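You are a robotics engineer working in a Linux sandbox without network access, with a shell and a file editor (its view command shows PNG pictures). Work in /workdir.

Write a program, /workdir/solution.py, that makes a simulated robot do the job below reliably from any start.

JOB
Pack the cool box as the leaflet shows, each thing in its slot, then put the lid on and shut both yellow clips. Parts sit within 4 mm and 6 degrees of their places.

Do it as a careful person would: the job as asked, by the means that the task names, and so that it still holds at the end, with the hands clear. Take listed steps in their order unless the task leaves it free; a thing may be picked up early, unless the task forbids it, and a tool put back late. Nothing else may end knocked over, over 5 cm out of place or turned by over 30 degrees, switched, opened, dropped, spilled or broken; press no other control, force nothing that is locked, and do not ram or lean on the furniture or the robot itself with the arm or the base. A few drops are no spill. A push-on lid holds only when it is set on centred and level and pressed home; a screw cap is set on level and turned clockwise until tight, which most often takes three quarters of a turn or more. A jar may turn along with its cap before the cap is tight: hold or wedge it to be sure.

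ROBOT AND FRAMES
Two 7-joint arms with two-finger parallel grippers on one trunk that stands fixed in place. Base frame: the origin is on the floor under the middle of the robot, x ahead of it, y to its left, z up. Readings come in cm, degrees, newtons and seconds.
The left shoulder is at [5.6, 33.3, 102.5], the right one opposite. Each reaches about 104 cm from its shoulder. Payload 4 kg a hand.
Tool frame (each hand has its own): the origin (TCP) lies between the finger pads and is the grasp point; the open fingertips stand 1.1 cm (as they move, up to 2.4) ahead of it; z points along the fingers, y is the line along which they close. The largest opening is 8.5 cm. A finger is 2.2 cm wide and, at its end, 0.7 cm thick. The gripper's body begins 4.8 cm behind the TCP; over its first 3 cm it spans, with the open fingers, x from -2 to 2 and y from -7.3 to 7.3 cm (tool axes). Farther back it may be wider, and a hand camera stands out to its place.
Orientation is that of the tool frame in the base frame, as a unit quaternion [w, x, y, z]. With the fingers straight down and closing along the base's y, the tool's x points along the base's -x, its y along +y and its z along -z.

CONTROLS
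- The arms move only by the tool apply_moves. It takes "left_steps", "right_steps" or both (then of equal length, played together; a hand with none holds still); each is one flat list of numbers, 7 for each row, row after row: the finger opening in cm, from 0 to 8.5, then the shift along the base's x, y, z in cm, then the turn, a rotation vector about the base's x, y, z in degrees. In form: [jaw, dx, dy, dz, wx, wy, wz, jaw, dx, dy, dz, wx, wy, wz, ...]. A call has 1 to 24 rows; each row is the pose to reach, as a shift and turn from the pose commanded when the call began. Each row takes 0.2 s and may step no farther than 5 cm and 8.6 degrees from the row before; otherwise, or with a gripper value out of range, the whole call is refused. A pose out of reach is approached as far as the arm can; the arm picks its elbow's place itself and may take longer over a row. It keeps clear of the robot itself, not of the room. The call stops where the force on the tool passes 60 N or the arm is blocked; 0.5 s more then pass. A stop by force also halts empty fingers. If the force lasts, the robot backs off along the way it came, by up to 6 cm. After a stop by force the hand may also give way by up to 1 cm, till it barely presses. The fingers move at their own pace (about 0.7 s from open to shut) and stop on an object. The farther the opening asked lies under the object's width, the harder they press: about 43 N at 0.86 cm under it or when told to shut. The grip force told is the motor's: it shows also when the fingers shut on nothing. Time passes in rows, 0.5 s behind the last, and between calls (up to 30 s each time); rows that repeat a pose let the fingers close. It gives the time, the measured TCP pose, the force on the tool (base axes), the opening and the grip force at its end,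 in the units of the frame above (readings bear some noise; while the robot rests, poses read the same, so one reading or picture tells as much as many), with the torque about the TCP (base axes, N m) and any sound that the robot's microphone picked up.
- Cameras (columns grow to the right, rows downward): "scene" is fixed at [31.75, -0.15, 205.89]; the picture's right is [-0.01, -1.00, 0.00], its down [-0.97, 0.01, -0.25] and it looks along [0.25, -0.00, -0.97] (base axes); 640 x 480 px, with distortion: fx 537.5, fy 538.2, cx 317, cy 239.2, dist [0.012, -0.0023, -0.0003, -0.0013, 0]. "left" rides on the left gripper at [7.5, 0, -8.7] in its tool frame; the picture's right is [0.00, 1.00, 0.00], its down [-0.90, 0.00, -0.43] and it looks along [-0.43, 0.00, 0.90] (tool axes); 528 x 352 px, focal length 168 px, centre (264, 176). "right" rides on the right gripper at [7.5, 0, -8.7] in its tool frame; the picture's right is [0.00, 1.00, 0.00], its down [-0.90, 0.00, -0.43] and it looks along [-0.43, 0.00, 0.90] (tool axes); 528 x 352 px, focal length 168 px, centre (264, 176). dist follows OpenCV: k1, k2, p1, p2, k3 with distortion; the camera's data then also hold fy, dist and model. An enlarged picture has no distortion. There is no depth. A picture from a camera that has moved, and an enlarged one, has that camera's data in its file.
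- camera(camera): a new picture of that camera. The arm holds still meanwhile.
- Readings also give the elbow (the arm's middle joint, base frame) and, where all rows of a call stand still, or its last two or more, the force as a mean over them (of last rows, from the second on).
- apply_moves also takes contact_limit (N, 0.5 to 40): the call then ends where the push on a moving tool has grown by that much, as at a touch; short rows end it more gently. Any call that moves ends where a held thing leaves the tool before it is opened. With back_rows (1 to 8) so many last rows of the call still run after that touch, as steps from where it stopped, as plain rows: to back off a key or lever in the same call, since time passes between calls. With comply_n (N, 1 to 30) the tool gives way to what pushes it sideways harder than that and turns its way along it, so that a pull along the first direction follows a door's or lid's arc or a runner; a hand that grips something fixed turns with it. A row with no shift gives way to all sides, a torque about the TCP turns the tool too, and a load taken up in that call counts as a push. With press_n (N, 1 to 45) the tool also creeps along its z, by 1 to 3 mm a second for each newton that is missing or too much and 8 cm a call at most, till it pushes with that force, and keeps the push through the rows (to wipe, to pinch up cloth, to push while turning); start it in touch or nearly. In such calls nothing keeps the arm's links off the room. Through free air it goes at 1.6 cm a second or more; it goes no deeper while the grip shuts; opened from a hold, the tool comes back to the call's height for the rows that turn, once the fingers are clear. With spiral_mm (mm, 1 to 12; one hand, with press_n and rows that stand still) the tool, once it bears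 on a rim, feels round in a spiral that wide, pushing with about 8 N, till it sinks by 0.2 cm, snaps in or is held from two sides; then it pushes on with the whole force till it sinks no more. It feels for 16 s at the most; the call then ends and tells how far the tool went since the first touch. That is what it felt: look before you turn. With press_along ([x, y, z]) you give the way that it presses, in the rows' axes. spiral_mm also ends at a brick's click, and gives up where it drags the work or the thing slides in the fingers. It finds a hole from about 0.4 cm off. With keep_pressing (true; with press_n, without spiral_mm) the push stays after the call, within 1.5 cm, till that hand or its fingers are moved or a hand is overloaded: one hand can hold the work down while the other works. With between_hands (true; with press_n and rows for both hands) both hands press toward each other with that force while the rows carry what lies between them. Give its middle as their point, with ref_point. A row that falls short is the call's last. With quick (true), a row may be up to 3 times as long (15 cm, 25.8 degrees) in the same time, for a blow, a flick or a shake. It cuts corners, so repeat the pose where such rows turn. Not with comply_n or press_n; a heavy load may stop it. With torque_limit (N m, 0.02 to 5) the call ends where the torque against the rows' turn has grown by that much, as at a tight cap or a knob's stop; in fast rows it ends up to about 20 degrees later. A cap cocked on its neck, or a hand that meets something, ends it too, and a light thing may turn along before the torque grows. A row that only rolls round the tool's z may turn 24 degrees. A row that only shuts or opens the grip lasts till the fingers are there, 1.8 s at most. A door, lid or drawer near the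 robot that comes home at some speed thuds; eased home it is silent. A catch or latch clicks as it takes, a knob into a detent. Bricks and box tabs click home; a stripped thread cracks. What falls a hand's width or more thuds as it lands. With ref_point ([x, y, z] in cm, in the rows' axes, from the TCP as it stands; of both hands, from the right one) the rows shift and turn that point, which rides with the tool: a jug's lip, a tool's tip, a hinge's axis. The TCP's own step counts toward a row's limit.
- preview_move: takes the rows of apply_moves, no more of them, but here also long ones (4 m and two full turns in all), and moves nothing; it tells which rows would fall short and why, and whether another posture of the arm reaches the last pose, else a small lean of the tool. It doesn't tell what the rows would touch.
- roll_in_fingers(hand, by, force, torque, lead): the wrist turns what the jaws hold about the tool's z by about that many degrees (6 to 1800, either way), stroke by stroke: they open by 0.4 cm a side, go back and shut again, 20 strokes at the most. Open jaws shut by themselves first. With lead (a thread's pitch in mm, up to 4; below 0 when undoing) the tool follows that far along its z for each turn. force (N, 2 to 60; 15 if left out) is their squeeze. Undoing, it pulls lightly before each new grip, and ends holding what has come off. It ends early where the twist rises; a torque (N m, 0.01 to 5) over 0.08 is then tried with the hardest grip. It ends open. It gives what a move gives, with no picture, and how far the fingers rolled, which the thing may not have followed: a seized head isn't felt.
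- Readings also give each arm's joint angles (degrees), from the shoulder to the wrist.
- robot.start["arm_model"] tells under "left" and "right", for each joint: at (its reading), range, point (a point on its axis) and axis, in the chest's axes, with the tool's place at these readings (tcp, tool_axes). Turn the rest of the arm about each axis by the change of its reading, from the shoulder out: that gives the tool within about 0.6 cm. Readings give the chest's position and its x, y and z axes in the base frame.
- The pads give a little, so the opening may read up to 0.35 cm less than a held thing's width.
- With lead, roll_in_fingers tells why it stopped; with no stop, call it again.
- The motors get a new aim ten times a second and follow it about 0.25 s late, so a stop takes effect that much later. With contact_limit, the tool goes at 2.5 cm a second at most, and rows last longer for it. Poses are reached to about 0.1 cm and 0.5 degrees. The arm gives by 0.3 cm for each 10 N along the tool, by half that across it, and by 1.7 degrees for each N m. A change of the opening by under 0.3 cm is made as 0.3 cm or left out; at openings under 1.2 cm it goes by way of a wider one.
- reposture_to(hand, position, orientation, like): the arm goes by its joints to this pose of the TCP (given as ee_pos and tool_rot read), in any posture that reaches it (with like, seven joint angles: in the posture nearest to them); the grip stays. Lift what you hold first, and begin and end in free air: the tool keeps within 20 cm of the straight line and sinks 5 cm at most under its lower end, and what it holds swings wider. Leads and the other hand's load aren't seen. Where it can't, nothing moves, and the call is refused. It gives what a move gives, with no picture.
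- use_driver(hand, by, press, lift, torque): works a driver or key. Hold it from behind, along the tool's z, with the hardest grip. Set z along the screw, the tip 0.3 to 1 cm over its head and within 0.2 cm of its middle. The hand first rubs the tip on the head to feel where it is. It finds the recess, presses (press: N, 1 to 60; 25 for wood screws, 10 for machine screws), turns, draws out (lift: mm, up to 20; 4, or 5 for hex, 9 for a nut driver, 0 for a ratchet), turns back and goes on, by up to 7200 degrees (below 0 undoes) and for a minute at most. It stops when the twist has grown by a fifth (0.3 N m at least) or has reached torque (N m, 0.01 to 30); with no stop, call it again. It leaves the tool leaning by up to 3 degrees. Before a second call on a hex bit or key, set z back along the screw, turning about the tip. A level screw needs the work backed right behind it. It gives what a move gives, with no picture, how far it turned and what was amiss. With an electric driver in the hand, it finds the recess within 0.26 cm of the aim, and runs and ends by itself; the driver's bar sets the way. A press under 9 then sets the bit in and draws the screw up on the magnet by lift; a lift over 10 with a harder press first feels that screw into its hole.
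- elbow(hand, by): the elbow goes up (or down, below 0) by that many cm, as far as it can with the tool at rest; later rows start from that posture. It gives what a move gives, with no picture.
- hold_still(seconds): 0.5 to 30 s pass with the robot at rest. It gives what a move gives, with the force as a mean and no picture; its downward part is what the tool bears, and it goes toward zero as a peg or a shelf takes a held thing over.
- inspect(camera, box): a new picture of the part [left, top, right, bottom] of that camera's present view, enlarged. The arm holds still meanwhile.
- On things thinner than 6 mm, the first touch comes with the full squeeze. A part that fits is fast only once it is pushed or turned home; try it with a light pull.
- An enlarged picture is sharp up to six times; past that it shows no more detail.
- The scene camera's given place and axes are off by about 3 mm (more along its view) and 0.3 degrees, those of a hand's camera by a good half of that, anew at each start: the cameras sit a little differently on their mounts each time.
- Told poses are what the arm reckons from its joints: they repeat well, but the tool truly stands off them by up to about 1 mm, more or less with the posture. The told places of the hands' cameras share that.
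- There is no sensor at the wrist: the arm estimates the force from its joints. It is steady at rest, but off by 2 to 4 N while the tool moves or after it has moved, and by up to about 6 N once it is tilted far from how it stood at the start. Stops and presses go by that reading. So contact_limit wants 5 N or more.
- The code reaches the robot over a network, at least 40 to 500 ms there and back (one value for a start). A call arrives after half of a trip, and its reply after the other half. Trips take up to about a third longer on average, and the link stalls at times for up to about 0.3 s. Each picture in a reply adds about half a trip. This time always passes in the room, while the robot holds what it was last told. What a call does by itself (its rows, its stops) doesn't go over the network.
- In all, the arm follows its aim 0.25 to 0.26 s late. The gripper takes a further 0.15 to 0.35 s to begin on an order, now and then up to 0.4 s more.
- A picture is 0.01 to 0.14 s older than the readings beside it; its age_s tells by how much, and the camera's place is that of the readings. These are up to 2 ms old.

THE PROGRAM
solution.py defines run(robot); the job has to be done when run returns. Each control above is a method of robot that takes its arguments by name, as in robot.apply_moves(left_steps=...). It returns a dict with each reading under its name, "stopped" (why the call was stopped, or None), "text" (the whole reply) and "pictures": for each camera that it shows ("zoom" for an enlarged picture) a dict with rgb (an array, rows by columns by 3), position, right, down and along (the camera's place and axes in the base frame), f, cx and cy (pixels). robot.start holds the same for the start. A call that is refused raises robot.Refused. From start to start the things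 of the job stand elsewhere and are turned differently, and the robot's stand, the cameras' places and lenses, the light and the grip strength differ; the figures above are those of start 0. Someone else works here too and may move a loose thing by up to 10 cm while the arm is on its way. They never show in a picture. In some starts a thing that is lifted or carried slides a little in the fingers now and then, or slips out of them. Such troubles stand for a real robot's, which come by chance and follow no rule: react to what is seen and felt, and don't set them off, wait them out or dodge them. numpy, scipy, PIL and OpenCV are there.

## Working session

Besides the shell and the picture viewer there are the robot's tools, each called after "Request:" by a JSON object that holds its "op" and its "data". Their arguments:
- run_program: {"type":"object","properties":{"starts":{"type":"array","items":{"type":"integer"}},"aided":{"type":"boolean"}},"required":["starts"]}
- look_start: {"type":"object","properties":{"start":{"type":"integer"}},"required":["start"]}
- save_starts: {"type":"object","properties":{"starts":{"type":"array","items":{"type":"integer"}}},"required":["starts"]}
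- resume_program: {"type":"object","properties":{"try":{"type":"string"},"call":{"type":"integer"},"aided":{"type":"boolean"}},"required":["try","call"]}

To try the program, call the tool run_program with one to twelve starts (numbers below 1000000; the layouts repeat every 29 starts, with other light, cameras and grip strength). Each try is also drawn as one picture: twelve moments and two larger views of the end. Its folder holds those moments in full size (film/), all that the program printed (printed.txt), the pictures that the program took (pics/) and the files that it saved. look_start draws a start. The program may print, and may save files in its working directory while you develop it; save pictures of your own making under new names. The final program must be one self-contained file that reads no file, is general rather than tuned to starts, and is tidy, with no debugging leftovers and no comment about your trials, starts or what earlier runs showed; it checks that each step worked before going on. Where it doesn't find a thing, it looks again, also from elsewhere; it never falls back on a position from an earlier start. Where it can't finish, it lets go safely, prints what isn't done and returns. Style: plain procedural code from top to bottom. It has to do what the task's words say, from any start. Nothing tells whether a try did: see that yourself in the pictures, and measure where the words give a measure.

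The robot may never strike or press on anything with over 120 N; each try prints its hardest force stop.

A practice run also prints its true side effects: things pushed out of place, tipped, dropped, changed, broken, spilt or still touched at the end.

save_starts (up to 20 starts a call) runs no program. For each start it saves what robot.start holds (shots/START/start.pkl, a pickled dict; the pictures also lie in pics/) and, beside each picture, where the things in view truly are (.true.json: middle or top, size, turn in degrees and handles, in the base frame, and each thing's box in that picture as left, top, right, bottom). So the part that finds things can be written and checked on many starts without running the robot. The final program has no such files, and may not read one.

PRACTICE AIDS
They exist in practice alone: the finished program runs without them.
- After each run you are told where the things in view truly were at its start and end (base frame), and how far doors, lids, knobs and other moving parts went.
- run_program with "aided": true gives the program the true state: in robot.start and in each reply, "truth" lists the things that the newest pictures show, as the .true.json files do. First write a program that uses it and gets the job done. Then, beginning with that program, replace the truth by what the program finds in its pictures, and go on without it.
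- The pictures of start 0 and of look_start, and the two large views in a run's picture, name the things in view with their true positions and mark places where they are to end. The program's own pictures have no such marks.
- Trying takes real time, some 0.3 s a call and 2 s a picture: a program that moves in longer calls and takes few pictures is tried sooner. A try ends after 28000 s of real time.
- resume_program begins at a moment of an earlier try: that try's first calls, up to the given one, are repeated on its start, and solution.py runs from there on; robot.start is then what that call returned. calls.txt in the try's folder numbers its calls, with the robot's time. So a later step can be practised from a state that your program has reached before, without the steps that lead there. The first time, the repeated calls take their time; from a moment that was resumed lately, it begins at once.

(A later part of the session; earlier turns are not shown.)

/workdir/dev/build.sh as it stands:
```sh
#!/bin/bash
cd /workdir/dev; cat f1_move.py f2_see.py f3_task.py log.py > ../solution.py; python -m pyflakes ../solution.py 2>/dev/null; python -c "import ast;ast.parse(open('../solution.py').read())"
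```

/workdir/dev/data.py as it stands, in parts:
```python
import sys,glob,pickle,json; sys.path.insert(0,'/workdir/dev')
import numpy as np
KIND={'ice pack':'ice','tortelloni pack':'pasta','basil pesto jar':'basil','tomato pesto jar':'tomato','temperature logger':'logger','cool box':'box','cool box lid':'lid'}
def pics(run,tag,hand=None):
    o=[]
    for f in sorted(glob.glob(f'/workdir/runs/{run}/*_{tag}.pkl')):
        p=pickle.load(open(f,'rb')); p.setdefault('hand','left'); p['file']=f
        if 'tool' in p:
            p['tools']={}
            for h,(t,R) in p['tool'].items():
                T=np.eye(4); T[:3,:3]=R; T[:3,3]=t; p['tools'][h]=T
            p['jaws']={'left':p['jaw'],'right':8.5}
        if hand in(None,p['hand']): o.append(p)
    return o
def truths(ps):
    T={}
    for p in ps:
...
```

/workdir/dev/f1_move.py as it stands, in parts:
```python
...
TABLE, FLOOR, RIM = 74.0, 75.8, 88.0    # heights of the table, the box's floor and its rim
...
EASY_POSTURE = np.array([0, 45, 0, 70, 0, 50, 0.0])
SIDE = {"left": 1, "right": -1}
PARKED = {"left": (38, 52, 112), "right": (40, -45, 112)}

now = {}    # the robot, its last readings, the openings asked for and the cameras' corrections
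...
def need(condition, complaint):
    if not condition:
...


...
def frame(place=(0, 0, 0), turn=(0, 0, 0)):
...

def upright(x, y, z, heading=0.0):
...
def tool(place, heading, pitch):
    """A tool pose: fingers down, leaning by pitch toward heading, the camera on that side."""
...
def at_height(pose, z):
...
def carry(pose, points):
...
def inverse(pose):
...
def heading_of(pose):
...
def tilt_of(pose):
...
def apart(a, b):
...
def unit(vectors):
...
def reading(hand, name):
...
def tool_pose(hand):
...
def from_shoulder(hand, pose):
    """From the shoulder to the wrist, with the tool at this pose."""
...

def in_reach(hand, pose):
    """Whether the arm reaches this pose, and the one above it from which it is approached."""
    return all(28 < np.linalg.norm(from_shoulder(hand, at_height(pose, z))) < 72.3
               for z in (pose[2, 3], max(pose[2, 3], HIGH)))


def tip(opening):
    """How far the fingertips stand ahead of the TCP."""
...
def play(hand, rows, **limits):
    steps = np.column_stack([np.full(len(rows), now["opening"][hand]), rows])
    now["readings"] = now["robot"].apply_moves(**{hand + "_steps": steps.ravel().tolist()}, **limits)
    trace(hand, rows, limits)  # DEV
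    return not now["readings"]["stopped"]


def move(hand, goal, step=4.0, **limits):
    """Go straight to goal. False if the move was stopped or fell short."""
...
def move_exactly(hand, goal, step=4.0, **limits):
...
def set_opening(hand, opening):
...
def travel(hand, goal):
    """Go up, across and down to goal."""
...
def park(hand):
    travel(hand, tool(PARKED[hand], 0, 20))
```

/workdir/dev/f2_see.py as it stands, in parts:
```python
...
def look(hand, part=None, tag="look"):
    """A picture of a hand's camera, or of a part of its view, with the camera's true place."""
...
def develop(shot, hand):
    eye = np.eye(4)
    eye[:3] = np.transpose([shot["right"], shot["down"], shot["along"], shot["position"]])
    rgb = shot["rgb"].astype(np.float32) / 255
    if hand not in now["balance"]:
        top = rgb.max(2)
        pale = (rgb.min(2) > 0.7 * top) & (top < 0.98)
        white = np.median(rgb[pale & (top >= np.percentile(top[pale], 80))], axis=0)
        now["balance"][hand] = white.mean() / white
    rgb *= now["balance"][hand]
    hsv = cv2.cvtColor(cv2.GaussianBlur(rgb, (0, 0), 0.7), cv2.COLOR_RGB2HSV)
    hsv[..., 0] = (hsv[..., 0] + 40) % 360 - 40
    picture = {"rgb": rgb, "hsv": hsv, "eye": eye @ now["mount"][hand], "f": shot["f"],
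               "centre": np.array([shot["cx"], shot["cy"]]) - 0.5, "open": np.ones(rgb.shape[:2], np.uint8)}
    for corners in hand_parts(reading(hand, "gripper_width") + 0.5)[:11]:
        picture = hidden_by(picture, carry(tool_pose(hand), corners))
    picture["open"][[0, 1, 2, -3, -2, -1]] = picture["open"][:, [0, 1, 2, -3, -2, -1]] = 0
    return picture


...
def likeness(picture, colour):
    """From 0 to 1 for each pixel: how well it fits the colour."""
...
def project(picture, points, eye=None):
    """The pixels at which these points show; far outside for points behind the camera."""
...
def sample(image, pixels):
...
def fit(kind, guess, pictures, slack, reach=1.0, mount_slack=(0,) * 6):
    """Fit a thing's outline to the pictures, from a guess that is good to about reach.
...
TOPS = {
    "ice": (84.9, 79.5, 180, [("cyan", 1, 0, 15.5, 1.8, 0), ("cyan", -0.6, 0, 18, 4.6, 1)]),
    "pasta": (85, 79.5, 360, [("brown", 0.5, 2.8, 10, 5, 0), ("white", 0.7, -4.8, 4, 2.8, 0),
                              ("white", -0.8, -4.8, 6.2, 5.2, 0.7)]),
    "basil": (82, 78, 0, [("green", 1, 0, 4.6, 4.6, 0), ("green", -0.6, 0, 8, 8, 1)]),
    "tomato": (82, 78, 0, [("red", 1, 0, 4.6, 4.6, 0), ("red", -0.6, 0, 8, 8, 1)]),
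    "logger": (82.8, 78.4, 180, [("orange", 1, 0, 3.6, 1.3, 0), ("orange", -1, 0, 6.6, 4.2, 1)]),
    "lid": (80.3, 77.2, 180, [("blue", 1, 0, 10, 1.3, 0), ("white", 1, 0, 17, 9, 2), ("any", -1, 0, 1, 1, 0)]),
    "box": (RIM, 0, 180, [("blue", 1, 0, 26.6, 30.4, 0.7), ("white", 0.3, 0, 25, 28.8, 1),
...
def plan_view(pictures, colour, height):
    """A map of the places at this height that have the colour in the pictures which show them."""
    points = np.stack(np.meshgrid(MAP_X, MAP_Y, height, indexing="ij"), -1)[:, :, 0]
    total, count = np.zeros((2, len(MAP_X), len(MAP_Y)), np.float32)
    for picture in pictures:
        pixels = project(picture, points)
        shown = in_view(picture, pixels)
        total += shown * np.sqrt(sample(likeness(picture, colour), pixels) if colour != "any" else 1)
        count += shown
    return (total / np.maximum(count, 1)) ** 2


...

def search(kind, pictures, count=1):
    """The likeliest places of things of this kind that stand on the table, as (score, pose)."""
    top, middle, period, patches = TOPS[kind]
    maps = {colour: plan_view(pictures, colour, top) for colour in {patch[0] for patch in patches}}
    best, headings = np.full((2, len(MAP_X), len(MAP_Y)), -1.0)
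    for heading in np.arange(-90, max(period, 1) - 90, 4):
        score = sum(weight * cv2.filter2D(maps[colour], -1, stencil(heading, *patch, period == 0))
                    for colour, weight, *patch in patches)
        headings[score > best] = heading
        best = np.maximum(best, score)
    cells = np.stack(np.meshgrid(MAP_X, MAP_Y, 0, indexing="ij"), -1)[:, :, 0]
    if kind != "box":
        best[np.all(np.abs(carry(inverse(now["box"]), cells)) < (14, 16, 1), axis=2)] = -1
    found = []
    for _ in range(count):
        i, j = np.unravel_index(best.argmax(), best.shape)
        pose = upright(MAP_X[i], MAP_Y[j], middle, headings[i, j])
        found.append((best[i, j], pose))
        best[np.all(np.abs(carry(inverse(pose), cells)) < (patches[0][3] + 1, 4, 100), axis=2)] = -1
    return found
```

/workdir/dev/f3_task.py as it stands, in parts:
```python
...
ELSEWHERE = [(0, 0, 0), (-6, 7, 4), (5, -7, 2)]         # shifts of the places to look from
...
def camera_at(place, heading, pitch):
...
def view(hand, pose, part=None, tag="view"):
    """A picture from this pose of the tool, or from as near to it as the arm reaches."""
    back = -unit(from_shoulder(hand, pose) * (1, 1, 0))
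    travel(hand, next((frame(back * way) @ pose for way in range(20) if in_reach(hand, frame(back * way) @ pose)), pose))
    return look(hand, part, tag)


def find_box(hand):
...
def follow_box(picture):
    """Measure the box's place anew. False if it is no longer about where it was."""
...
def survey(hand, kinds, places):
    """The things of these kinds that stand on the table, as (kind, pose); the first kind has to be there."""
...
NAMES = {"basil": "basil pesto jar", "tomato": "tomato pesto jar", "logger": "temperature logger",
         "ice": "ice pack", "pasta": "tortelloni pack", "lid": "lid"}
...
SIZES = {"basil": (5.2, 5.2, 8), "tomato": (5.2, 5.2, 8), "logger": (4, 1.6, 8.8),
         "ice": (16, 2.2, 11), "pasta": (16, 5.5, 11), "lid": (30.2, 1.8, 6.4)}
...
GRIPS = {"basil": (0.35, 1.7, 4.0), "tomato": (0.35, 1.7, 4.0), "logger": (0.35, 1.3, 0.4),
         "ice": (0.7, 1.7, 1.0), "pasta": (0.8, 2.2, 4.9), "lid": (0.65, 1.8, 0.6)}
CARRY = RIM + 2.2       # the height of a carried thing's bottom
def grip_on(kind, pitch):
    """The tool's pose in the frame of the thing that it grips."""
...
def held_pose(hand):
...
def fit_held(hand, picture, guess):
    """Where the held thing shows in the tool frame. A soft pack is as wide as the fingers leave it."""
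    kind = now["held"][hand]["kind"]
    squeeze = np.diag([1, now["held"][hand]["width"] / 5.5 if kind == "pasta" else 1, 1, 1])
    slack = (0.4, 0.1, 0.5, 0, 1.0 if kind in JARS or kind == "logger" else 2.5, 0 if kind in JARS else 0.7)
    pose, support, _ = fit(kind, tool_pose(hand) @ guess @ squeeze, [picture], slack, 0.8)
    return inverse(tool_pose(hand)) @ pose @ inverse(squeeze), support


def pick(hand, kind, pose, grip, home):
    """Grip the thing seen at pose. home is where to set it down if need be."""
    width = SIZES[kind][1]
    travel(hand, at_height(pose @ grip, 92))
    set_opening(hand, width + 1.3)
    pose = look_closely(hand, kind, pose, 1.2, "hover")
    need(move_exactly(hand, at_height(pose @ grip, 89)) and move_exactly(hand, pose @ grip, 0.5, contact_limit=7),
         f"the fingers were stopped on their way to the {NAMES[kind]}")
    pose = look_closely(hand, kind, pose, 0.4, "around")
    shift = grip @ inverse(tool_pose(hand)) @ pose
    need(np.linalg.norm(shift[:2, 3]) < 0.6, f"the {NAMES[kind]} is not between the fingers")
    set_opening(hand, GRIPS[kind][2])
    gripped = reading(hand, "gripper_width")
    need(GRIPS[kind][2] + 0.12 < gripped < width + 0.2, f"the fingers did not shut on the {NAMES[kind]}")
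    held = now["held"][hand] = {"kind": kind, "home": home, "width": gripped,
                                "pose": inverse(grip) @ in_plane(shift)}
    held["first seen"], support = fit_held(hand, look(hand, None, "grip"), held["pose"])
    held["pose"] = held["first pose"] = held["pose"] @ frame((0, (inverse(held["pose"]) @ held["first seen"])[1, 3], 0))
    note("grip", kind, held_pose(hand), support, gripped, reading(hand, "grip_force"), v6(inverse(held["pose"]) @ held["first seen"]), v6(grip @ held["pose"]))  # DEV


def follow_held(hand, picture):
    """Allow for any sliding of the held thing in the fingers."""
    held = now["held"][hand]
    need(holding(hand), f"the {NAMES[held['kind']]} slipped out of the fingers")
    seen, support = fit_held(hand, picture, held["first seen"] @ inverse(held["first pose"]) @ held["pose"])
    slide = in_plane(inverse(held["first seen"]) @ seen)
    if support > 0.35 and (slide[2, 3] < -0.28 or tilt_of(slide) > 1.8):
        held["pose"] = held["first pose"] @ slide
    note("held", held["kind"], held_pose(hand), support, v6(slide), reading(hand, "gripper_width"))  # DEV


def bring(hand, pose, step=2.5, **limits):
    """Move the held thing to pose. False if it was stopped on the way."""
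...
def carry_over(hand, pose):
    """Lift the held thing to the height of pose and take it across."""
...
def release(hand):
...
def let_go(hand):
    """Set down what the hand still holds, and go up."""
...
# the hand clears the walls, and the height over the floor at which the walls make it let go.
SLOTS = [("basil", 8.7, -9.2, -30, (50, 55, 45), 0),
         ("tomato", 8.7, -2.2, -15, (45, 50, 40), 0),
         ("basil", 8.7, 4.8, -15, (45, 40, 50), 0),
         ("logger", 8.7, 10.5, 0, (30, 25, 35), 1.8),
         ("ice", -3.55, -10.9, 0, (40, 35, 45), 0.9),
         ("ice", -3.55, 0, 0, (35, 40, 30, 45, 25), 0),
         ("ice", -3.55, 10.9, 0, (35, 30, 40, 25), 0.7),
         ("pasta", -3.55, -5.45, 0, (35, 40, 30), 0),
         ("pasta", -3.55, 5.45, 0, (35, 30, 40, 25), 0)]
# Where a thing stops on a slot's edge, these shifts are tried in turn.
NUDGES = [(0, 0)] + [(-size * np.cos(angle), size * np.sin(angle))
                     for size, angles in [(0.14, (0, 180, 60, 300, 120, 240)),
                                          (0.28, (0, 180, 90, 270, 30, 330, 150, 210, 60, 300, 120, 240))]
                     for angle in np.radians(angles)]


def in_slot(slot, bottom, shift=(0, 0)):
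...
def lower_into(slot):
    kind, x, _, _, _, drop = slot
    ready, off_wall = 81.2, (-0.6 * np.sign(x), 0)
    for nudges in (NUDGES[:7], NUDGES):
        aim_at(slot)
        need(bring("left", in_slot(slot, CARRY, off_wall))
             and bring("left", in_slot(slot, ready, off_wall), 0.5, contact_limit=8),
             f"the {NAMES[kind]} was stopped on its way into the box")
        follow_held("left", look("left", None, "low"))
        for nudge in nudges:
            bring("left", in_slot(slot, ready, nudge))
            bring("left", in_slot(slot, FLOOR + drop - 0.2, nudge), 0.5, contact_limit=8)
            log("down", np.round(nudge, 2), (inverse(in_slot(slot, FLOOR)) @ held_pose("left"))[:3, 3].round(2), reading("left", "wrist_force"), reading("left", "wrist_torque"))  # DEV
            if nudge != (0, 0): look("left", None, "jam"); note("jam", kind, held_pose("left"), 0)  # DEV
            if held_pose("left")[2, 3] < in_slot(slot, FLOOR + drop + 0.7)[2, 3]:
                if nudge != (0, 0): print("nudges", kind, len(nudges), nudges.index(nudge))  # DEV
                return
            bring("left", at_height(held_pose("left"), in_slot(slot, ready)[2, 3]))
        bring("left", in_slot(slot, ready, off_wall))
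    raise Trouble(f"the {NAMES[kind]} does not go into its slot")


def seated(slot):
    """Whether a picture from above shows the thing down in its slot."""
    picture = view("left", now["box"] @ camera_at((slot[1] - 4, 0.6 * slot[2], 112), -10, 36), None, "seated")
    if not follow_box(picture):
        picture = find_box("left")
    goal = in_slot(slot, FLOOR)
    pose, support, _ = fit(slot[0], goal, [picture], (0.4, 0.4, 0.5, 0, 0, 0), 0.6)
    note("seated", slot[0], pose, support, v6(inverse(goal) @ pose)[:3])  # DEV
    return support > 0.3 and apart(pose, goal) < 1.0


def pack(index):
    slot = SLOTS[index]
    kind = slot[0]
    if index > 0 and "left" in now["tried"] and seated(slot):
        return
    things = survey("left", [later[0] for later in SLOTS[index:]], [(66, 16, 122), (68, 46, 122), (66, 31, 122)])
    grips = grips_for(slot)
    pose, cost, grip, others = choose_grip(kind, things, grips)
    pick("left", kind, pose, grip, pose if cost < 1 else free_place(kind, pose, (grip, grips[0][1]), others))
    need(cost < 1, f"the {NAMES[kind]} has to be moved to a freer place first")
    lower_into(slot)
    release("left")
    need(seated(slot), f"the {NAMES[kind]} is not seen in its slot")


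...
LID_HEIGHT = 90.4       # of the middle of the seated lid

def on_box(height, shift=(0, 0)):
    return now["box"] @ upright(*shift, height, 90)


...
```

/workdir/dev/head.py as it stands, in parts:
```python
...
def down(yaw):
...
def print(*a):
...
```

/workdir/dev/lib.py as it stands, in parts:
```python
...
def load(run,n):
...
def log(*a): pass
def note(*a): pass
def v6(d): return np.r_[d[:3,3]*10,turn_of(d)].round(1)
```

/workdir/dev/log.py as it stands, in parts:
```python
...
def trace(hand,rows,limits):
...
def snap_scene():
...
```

View /workdir/dev/m1.png

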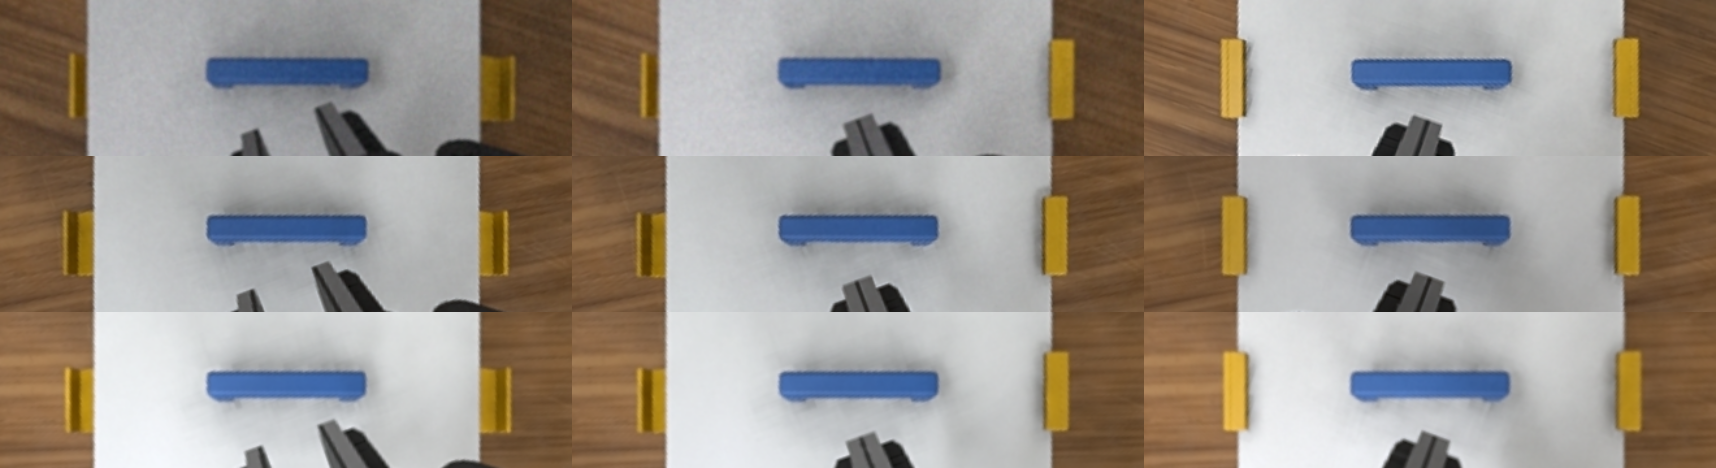

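```bash
cd /workdir/dev; cp f3_task.py f3_task_020.py; python - <<'E'
import re
s=open('f3_task.py').read()
def rep(a,b,n=1):
    global s
    assert s.count(a)>=1,a
    s=s.replace(a,b) if n==0 else s.replace(a,b,n)
rep('''    back = -unit(from_shoulder(hand, pose) * (1, 1, 0))
    travel(hand, next((frame(back * way) @ pose for way in range(20) if in_reach(hand, frame(back * way) @ pose)), pose))
    return look(hand, part, tag)
''','''    park(OTHER[hand])
    poses = [drawn_back(hand, pose, way) for way in range(20)]
    travel(hand, next((nearer for nearer in poses if in_reach(hand, nearer)), pose))
    if hand not in now["held"] and now["opening"][hand] < 8.5:
        set_opening(hand, 8.5)
    return look(hand, part, tag)
''')
rep('"pasta": (0.8, 2.2, 4.9)','"pasta": (0.8, 2.2, 4.85)')
rep('''    width = SIZES[kind][1]
    travel(hand, at_height(pose @ grip, 92))''','''    _, width, height = SIZES[kind]
    over = pose[2, 3] - height / 2 + 15
    travel(hand, at_height(pose @ grip, over + 3))''')
rep("move_exactly(hand, at_height(pose @ grip, 89))","move_exactly(hand, at_height(pose @ grip, over))")
rep("slide[2, 3] < -0.28 or tilt_of(slide) > 1.8","slide[2, 3] < -0.45 or tilt_of(slide) > 2.3")
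rep('now["held"][hand]["width"] / 5.5','now["held"][hand]["width"] / 5.4')
rep("8.7, -9.2","8.64, -9.2"); rep("8.7, -2.2","8.64, -2.2"); rep("8.7, 4.8","8.64, 4.8"); rep("8.7, 10.5","8.68, 10.5")
rep('("ice", -3.55','("ice", -3.58',0); rep('("pasta", -3.55','("pasta", -3.68',0)
rep('''# Where a thing stops on a slot's edge, these shifts are tried in turn.
NUDGES = [(0, 0)] + [(-size * np.cos(angle), size * np.sin(angle))
                     for size, angles in [(0.14, (0, 180, 60, 300, 120, 240)),
                                          (0.28, (0, 180, 90, 270, 30, 330, 150, 210, 60, 300, 120, 240))]
                     for angle in np.radians(angles)]
''','''# Where a thing stops on its slot's edge, these shifts are tried in turn. The near wall guides
# the packs, so they only go toward it.
AROUND = [(0, 0)] + [(-size * np.cos(angle), size * np.sin(angle))
                     for size, angles in [(0.15, (0, 70, 290, 180, 125, 235)), (0.3, range(0, 360, 30))]
                     for angle in np.radians(angles)]
ALONG_WALL = [(0, 0), (-0.2, 0), (-0.15, 0.16), (-0.15, -0.16), (-0.4, 0), (-0.25, 0.3), (-0.25, -0.3)]
''')
rep("for nudges in (NUDGES[:7], NUDGES):","for nudges in (AROUND[:7], AROUND) if x > 0 else (ALONG_WALL[:4], ALONG_WALL):")
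a=s.index("def seated(slot):"); b=s.index("def pack(index):")
s=s[:a]+'''def seated(slot):
    """Whether a picture from above shows the thing down in its slot."""
    kind, x, y = slot[:3]
    for shift in ELSEWHERE[:2]:
        picture = view("left", now["box"] @ camera_at(np.add((x - 5, 0.7 * y, 112), shift), -10, 36), None, "seated")
        if not follow_box(picture):
            picture = find_box("left")
        goal = in_slot(slot, FLOOR)
        pose, support, _ = fit(kind, goal, [picture], (0.4, 0.4, 0.5, 0, 0, 0), 0.6)
        note("seated", kind, pose, support, v6(inverse(goal) @ pose)[:3])  # DEV
        if support > 0.3 and apart(pose, goal) < 1.0:
            return True
    return False


'''+s[b:]
rep('''if index > 0 and "left" in now["tried"] and seated(slot):''','''if now["again"] and seated(slot):''')
a=s.index("def on_box(height")
s=s[:a]+'''def on_box(hand, height=LID_HEIGHT):
    """The lid's pose over the box, turned so that this hand grips it from its own side."""
    return now["box"] @ upright(0, 0, height, -90 * SIDE[hand])


def lid_on_box(hand):
    """The lid's pose, or None if it is not seen lying on the box, and the picture."""
    for shift in ELSEWHERE:
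        picture = view(hand, now["box"] @ camera_at(np.add((-4, 0, 117), shift), -20 * SIDE[hand], 32), None, "lidon")
        pose = search("lid", [picture], lift=RIM - 0.8 - TABLE)[0][1]
        pose = upright(*pose[:3, 3], heading_of(pose) % 180 - 180 * (hand == "left"))
        pose, support, _ = fit("lid", pose, [picture], (1, 1, 0.5, 2, 2, 4), 1.2)
        note("lidon", "lid", pose, support, v6(inverse(on_box(hand)) @ pose))  # DEV
        if support > 0.6 and abs(pose[2, 3] - LID_HEIGHT) < 1.5:
            return pose, picture
    return None, picture


def is_home(lid):
    return lid is not None and tilt_of(lid) < 0.8 and lid[2, 3] < LID_HEIGHT + 0.3


def check_lid(hand):
    """See that the lid is level and down, and take the box's place from it. Gives the picture."""
    lid, picture = lid_on_box(hand)
    need(is_home(lid), "the lid is not seen seated")
    now["box"] = upright(*lid[:2, 3], 0, heading_of(lid) + 90 * SIDE[hand])
    return picture


def fetch_lid():
    """Take the lid from the table with the right hand and lift it clear of the box's side."""
    find_box("right")
    pose = survey("right", ["lid"], [(66, -38, 122)])[0][1]
    pose = upright(*pose[:3, 3], (heading_of(pose) + 90) % 180 - 90)
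    need(follow_box(view("right", now["box"] @ camera_at((0, -4, 110), 90, 40), None, "boxview")),
         "the cool box is not where it was seen")
    away = frame(now["box"][:3, :3] @ (0, -3, 0))
    pick("right", "lid", pose, grip_on("lid", 40), away @ pose)
    need(bring("right", frame((0, 0, 2)) @ held_pose("right"), 1.0) and bring("right", away @ held_pose("right"), 1.0),
         "the lid could not be lifted")


def regrip_lid(hand):
    """Grip the lid where it rests on the rim. The opening lies toward its low side."""
    lid, _ = lid_on_box(hand)
    need(lid is not None, "the lid is not seen on the cool box")
    if tilt_of(lid) > 0.8 and apart(lid, on_box(hand)) < 1:
        now["box"] = upright(*(lid[:2, 3] + 0.35 * unit(lid[:2, 2])), 0, heading_of(now["box"]))
    pick(hand, "lid", lid, grip_on("lid", 40), lid)


def stretch(hand):
    """How far the arm has to reach to hold the lid over the box."""
    return np.linalg.norm(from_shoulder(hand, on_box(hand, LID_HEIGHT + 4) @ grip_on("lid", 40)))


def lower_lid(hand):
    """Set the held lid on the box, as near to its middle as the arm reaches, and press it down."""
    goal = drawn_back(hand, on_box(hand) @ grip_on("lid", 40), max(0, stretch(hand) - 72.6)) @ inverse(grip_on("lid", 40))
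    carry_over(hand, at_height(goal, LID_HEIGHT + 4))
    follow_held(hand, look(hand, None, "lidover"))
    bring(hand, at_height(goal, LID_HEIGHT + 2), 1.0, contact_limit=8)
    bring(hand, at_height(goal, LID_HEIGHT - 1), 0.3, contact_limit=8)
    log("lid down", held_pose(hand)[2, 3], reading(hand, "wrist_force"), reading(hand, "wrist_torque"), stretch(hand))  # DEV
    need(held_pose(hand)[2, 3] < LID_HEIGHT + 1.6, "the lid was stopped above the box")
    bring(hand, frame((0, 0, -1.5)) @ held_pose(hand), 0.3, contact_limit=20)
    bring(hand, frame((0, 0, 0.3)) @ held_pose(hand))
    release(hand)


def put_lid_on():
    hand = "right"
    lid = lid_on_box(hand)[0] if now["again"] else None
    if lid is None:
        fetch_lid()
    elif not is_home(lid):
        hand = min(SIDE, key=stretch)
        regrip_lid(hand)
    if not is_home(lid):
        lower_lid(hand)
    check_lid(hand)


def shut_clip(hand):
    """Swing the clip up with the shut fingers' upper corner and push it over the lid's edge."""
    check_lid(hand)
    side = SIDE[hand]
    heading = -side * np.clip(74 + side * heading_of(now["box"]), 50, 70)

    def corner_at(out, height):
        return now["box"] @ tool((0, side * out, height), heading, 60) @ frame((-1.1, 0, -tip(0)))

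    travel(hand, corner_at(24, 103))
    set_opening(hand, 0)
    need(move(hand, corner_at(24, 90)) and move(hand, corner_at(24, 80.5), 0.5, contact_limit=8)
         and move_exactly(hand, corner_at(18.6, 80.5), 0.5, contact_limit=8), "the fingers did not get under the clip")
    now["clicked"] = False
    angles = np.radians(np.linspace(130, 12, 16))
    arc = [corner_at(15.6 + 4.1 * np.sin(a) + 0.3 * np.cos(a), 85.6 + 4.1 * np.cos(a) - 0.3 * np.sin(a)) for a in angles]
    if play(hand, [np.r_[pose[:3, 3] - tool_pose(hand)[:3, 3], 0, 0, 0] for pose in arc], contact_limit=12):
        move(hand, corner_at(15.6, 89.7), 0.15, contact_limit=6)
    log("clip", hand, now["clicked"], (inverse(now["box"]) @ tool_pose(hand) @ frame((1.1, 0, tip(0))))[:3, 3], reading(hand, "wrist_force"))  # DEV
    move(hand, frame(now["box"][:3, :3] @ (0, 5 * side, 0)) @ tool_pose(hand), 1.5)
    need(now["clicked"] or now["again"], f"the {hand} clip did not click")
    picture = check_lid(hand)
    hook = project(picture, carry(now["box"], [(x, side * 14.55, 90.2) for x in (-1.5, 0, 1.5)]))
    log("hook", sample(likeness(picture, "yellow"), hook))  # DEV
    need(sample(likeness(picture, "yellow"), hook).mean() > 0.5, f"the {hand} clip is not seen over the lid's edge")


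# ---------------------------------------------------------------- the job

def attempt(step, *arguments, tries=5):
    """Do a step; after a trouble let go and begin it again."""
    for count in range(tries):
        now["again"] = count > 0
        try:
            step(*arguments)
            return True
        except Trouble as trouble:
            print("Trouble:", trouble)
            log("TROUBLE", trouble); snap_scene()  # DEV
            for hand in SIDE:
                let_go(hand)
    return False


def run(robot):
    now.update(robot=robot, readings=robot.start, opening={"left": 8.5, "right": 8.5}, held={}, balance={},
               mount={"left": np.eye(4), "right": np.eye(4)})
    steps = [("measure the cool box with the left camera", calibrate, "left")]
    steps += [(f"pack slot {index + 1} ({NAMES[slot[0]]})", pack, index) for index, slot in enumerate(SLOTS)]
    steps += [("measure the cool box with the right camera", calibrate, "right"), ("put the lid on", put_lid_on),
              ("shut the right clip", shut_clip, "right"), ("shut the left clip", shut_clip, "left")]
    while steps and attempt(*steps[0][1:]):
        log("DONE", steps[0][0])  # DEV
        steps.pop(0)
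    for hand in SIDE:
        attempt(park, hand, tries=2)
    print("Not done: " + ", ".join(step[0] for step in steps) if steps else "The cool box is packed and shut.")
'''
open('f3_task.py','w').write(s)

s=open('f1_move.py').read()
rep('''SIDE = {"left": 1, "right": -1}
''','''SIDE = {"left": 1, "right": -1}
OTHER = {"left": "right", "right": "left"}
''')
rep('''def in_reach(hand, pose):''','''def drawn_back(hand, pose, way):
    """The pose, that much nearer to the shoulder."""
    return frame(-way * unit(from_shoulder(hand, pose) * (1, 1, 0))) @ pose


def in_reach(hand, pose):''')
rep('''    trace(hand, rows, limits)  # DEV
''','''    trace(hand, rows, limits)  # DEV
    if "click" in now["readings"]["text"]:
        now["clicked"] = True
''')
rep('''    travel(hand, tool(PARKED[hand], 0, 20))''','''    goal = tool(PARKED[hand], 0, 20)
    if apart(tool_pose(hand), goal) > 2:
        travel(hand, goal)''')
open('f1_move.py','w').write(s)

s=open('f2_see.py').read()
rep('''def search(kind, pictures, count=1):
    """The likeliest places of things of this kind that stand on the table, as (score, pose)."""
    top, middle, period, patches = TOPS[kind]
    maps = {colour: plan_view(pictures, colour, top) for''','''def search(kind, pictures, count=1, lift=0):
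    """The likeliest places of things of this kind, as (score, pose): on the table, or by lift above it."""
    top, middle, period, patches = TOPS[kind]
    maps = {colour: plan_view(pictures, colour, top + lift) for''')
rep('if kind != "box":\n        best','if kind != "box" and not lift:\n        best')
rep("MAP_Y[j], middle, headings","MAP_Y[j], middle + lift, headings")
open('f2_see.py','w').write(s)
E
./build.sh; cat > t_lidon.py <<'E'
from lib import *
for k in(0,1,2,6,8,12):
    r=f'020_start{k}'
    for f in sorted(glob.glob(f'/workdir/runs/{r}/*_lidon.pkl'))+sorted(glob.glob(f'/workdir/runs/{r}/*_cal.pkl'))[-1:]:
        p=load(r,int(f.split('/')[-1][:3])); hand=p['src']['hand']
        if 'box' not in now: continue
        t0=time.time(); sc,pose=search("lid",[p],lift=RIM-0.8-TABLE)[0]
        pose = upright(*pose[:3, 3], heading_of(pose) % 180 - 180 * (hand == "left"))
        pose, support, _ = fit("lid", pose, [p], (1, 1, 0.5, 2, 2, 4), 1.2)
        B=upright(*pose[:2, 3], 0, heading_of(pose) + 90 * SIDE[hand])
        print(k,f[-12:],hand,f'{sc:.2f} {support:.2f}',v6(inverse(on_box(hand))@pose),is_home(pose),[sample(likeness(p,'yellow'),project(p,carry(B,[(x,sd*14.55,90.2) for x in(-1.5,0,1.5)]))).mean().round(1) for sd in(1,-1)],f'{time.time()-t0:.1f}s')
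E
python t_lidon.py | sed 's/np.float32//g'
```

```text
0 94_lidon.pkl right 0.98 0.09 [-29.2  26.9   2.1  -0.5  -1.2 -56.5] False [(0.0), (0.0)] 0.6s
0 /087_cal.pkl right 0.57 0.06 [-232.5   10.3    0.2   -0.2    0.4  -16.2] True [(0.0), (0.0)] 0.6s
1 92_lidon.pkl right 0.96 0.05 [-24.2  24.5  -1.4   0.1  -0.2 -56. ] True [(0.0), (0.0)] 0.6s
1 /085_cal.pkl right 0.48 0.45 [-233.8   10.    -1.6    0.6    1.1    2.8] False [(0.0), (0.0)] 0.6s
2 01_lidon.pkl right 0.96 0.05 [-28.7  23.5   0.3  -0.3  -0.  -46.8] True [(0.0), (0.0)] 0.6s
2 /094_cal.pkl right 0.48 0.11 [-253.6 -118.3    0.1    1.    -0.     3.2] False [(0.0), (0.0)] 0.6s
6 38_lidon.pkl right 0.96 0.54 [-22.8  17.3  -0.6   1.1  -2.5 -89.1] False [(0.0), (0.0)] 0.6s
6 39_lidon.pkl right 0.95 0.54 [-23.1  17.4  -0.6   1.2  -2.5 -89.4] False [(0.0), (0.0)] 0.6s
6 41_lidon.pkl right 0.93 0.96 [ 0.2 -0.2  4.8 -0.  -1.5  0. ] False [(0.0), (0.0)] 0.6s
6 42_lidon.pkl left 0.96 0.06 [-54.2 -21.9   4.1   0.5  -0.7  32.5] False [(0.0), (0.0)] 0.6s
6 44_lidon.pkl left 0.92 0.82 [ 5.5  0.   0.1 -0.  -0.1 -0.4] True [(1.0), (1.0)] 0.6s
6 /131_cal.pkl right 0.78 0.04 [-229.6   41.9    0.4   -0.1    0.    44.5] True [(0.0), (0.0)] 0.6s
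8 95_lidon.pkl right 0.96 0.33 [-42.8  20.2   1.1  -0.6   0.2  90.1] True [(0.0), (0.0)] 0.6s
8 96_lidon.pkl right 0.96 0.33 [-42.5  20.7   1.1  -0.5   0.2  90.1] True [(0.0), (0.0)] 0.6s
8 98_lidon.pkl right 0.93 0.93 [ 1.1 -1.7 -0.3  0.   0.  -0. ] True [(0.0), (1.0)] 0.6s
8 99_lidon.pkl left 0.96 0.06 [-60.1 -19.5  -0.5   0.   -0.1  32.7] True [(0.0), (0.0)] 0.6s
8 01_lidon.pkl left 0.91 0.78 [ 0.4 -0.1  0.1  0.1  0.   0. ] True [(1.0), (1.0)] 0.6s
8 /088_cal.pkl right 0.44 0.03 [-116.9 -174.1    2.4   -0.1    1.    11.2] False [(0.0), (0.0)] 0.6s
12 28_lidon.pkl right 0.98 0.05 [-27.6  21.8   2.2  -0.6  -0.8 -44. ] False [(0.0), (0.0)] 0.6s
12 29_lidon.pkl right 0.97 0.05 [-31.7  28.   -0.3  -0.2   0.1 -50.7] True [(0.0), (0.0)] 0.6s
12 31_lidon.pkl right 0.93 0.86 [-0.2 -0.3 -0.1 -0.1  0.1 -0. ] True [(0.0), (1.0)] 0.6s
12 32_lidon.pkl left 0.93 0.05 [-61.5 -23.1   2.1  -0.1   0.3  25.7] True [(0.0), (0.0)] 0.6s
12 34_lidon.pkl left 0.91 0.80 [ 0.   0.   0.4  0.3 -0.2  0. ] True [(1.0), (1.0)] 0.6s
12 /221_cal.pkl right 0.82 0.08 [-228.5   34.9   -0.9    0.4    0.1  -50.4] True [(0.0), (0.0)] 0.6s
```

```bash
cd /workdir/dev; python - <<'E'
s=open('f2_see.py').read()
s=s.replace('[("blue", 1, 0, 10, 1.3, 0), ("white", 1, 0, 17, 9, 2), ("any", -1, 0, 1, 1, 0)]','[("blue", 0.5, 0, 10, 1.3, 0), ("white", 0.5, 0, 17, 9, 2)]')
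s=s.replace(' if colour != "any" else 1)',')')
open('f2_see.py','w').write(s)
E
./build.sh; python t_lidon.py | sed 's/np.float32//g' | cut -c1-110; cat > t_ls.py <<'E'
from lib import *
D=pickle.load(open('/tmp/lid.pkl','rb'))
for r,tag,p,X in D:
    if tag=='survey':
        now['box']=upright(68,-3,0); sc,pose=search('lid',[p])[0]; print(r,round(sc,2),v6(inverse(X)@pose))
E
python t_ls.py
```

```text
0 94_lidon.pkl right 0.95 1.00 [ 4.7  1.3  4.6  0.  -1.7  0.4] False [(0.0), (0.0)] 0.6s
0 /087_cal.pkl right 0.62 0.08 [-187.   -45.    -0.8    0.6    0.2  -77.5] True [(0.0), (0.0)] 0.6s
1 92_lidon.pkl right 0.95 1.00 [ 6.4 -1.8  4.6 -0.1 -1.7  0.1] False [(0.0), (0.0)] 0.6s
1 /085_cal.pkl right 0.65 0.11 [-171.9  -15.3    1.8   -1.3    0.3   90. ] False [(0.0), (0.0)] 0.6s
2 01_lidon.pkl right 0.95 0.94 [ 6.9  1.5  5.3  0.2 -1.5  0.5] False [(0.0), (0.0)] 0.6s
2 /094_cal.pkl right 0.72 0.07 [-172.6  -14.4    1.3   -0.3    0.5   80.9] True [(0.0), (0.0)] 0.6s
6 38_lidon.pkl right 0.95 0.95 [ 0.4 -0.1  4.7 -0.  -1.4  0.3] False [(0.0), (0.0)] 0.6s
6 39_lidon.pkl right 0.95 0.96 [-0.  -0.   4.6 -0.  -1.4 -0. ] False [(0.0), (0.0)] 0.6s
6 41_lidon.pkl right 0.96 0.96 [ 0.2 -0.2  4.8 -0.  -1.5  0. ] False [(0.0), (0.0)] 0.6s
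6 42_lidon.pkl left 0.96 0.98 [ 0.5  0.1  4.4 -0.1  1.4 -0. ] False [(0.0), (0.2)] 0.6s
6 44_lidon.pkl left 0.96 0.82 [ 5.5  0.   0.1 -0.  -0.1 -0.4] True [(1.0), (1.0)] 0.6s
6 /131_cal.pkl right 0.49 0.06 [-164.2  -92.8    3.3    1.    -0.1  -42.6] False [(0.0), (0.0)] 0.6s
8 95_lidon.pkl right 0.95 0.99 [-0.4 -0.4  0.   0.  -0.  -0. ] True [(0.0), (0.0)] 0.6s
8 96_lidon.pkl right 0.95 0.99 [ 0.1  0.1  0.   0.  -0.   0. ] True [(0.0), (0.0)] 0.6s
8 98_lidon.pkl right 0.97 0.93 [ 1.1 -1.7 -0.3  0.   0.  -0. ] True [(0.0), (1.0)] 0.6s
8 99_lidon.pkl left 0.96 0.92 [-1.4 -0.8 -0.   0.  -0.1  0.3] True [(0.0), (1.0)] 0.6s
8 01_lidon.pkl left 0.95 0.78 [ 0.4 -0.1  0.1  0.1  0.   0. ] True [(1.0), (1.0)] 0.6s
8 /088_cal.pkl right 0.68 0.06 [-157.8  -65.1   -2.3   -0.5    0.1  -83.3] True [(0.0), (0.0)] 0.6s
12 28_lidon.pkl right 0.95 0.95 [ 0.4  1.1 -0.2 -0.1  0.1 -0.2] True [(0.0), (0.0)] 0.6s
12 29_lidon.pkl right 0.95 0.95 [ 0.2  0.2  0.1 -0.1  0.1  0. ] True [(0.0), (0.0)] 0.6s
12 31_lidon.pkl right 0.96 0.86 [-0.2 -0.3 -0.1 -0.1  0.1 -0. ] True [(0.0), (1.0)] 0.6s
12 32_lidon.pkl left 0.95 0.87 [-1.4  0.5  0.3  0.2 -0.2  0.3] True [(0.0), (1.0)] 0.6s
12 34_lidon.pkl left 0.96 0.80 [ 0.   0.   0.4  0.3 -0.2  0. ] True [(1.0), (1.0)] 0.6s
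12 /221_cal.pkl right 0.57 0.15 [-205.7    8.4   -0.2    0.5   -0.   -67.9] True [(0.0), (0.0)] 0.6s
020_start0 0.99 [-2.5  0.   0.   0.   0.   2. ]
020_start1 1.0 [ 2.3  2.7  0.   0.   0.  -1. ]
020_start2 0.99 [-1.5 -0.6  0.   0.   0.  -2. ]
020_start6 1.0 [-1.  -0.2  0.   0.   0.   0. ]
020_start8 1.0 [ 0.   0.5  0.   0.   0.  -1. ]
020_start12 1.0 [ 0.2 -1.1  0.   0.   0.  -1. ]
```

```bash
cd /workdir/dev; sed -i 's/lid\[:2, 3\] + 0.35 \* unit/lid[:2, 3] + 0.45 * unit/' f3_task.py; ./build.sh
```

```text
(no output)
```

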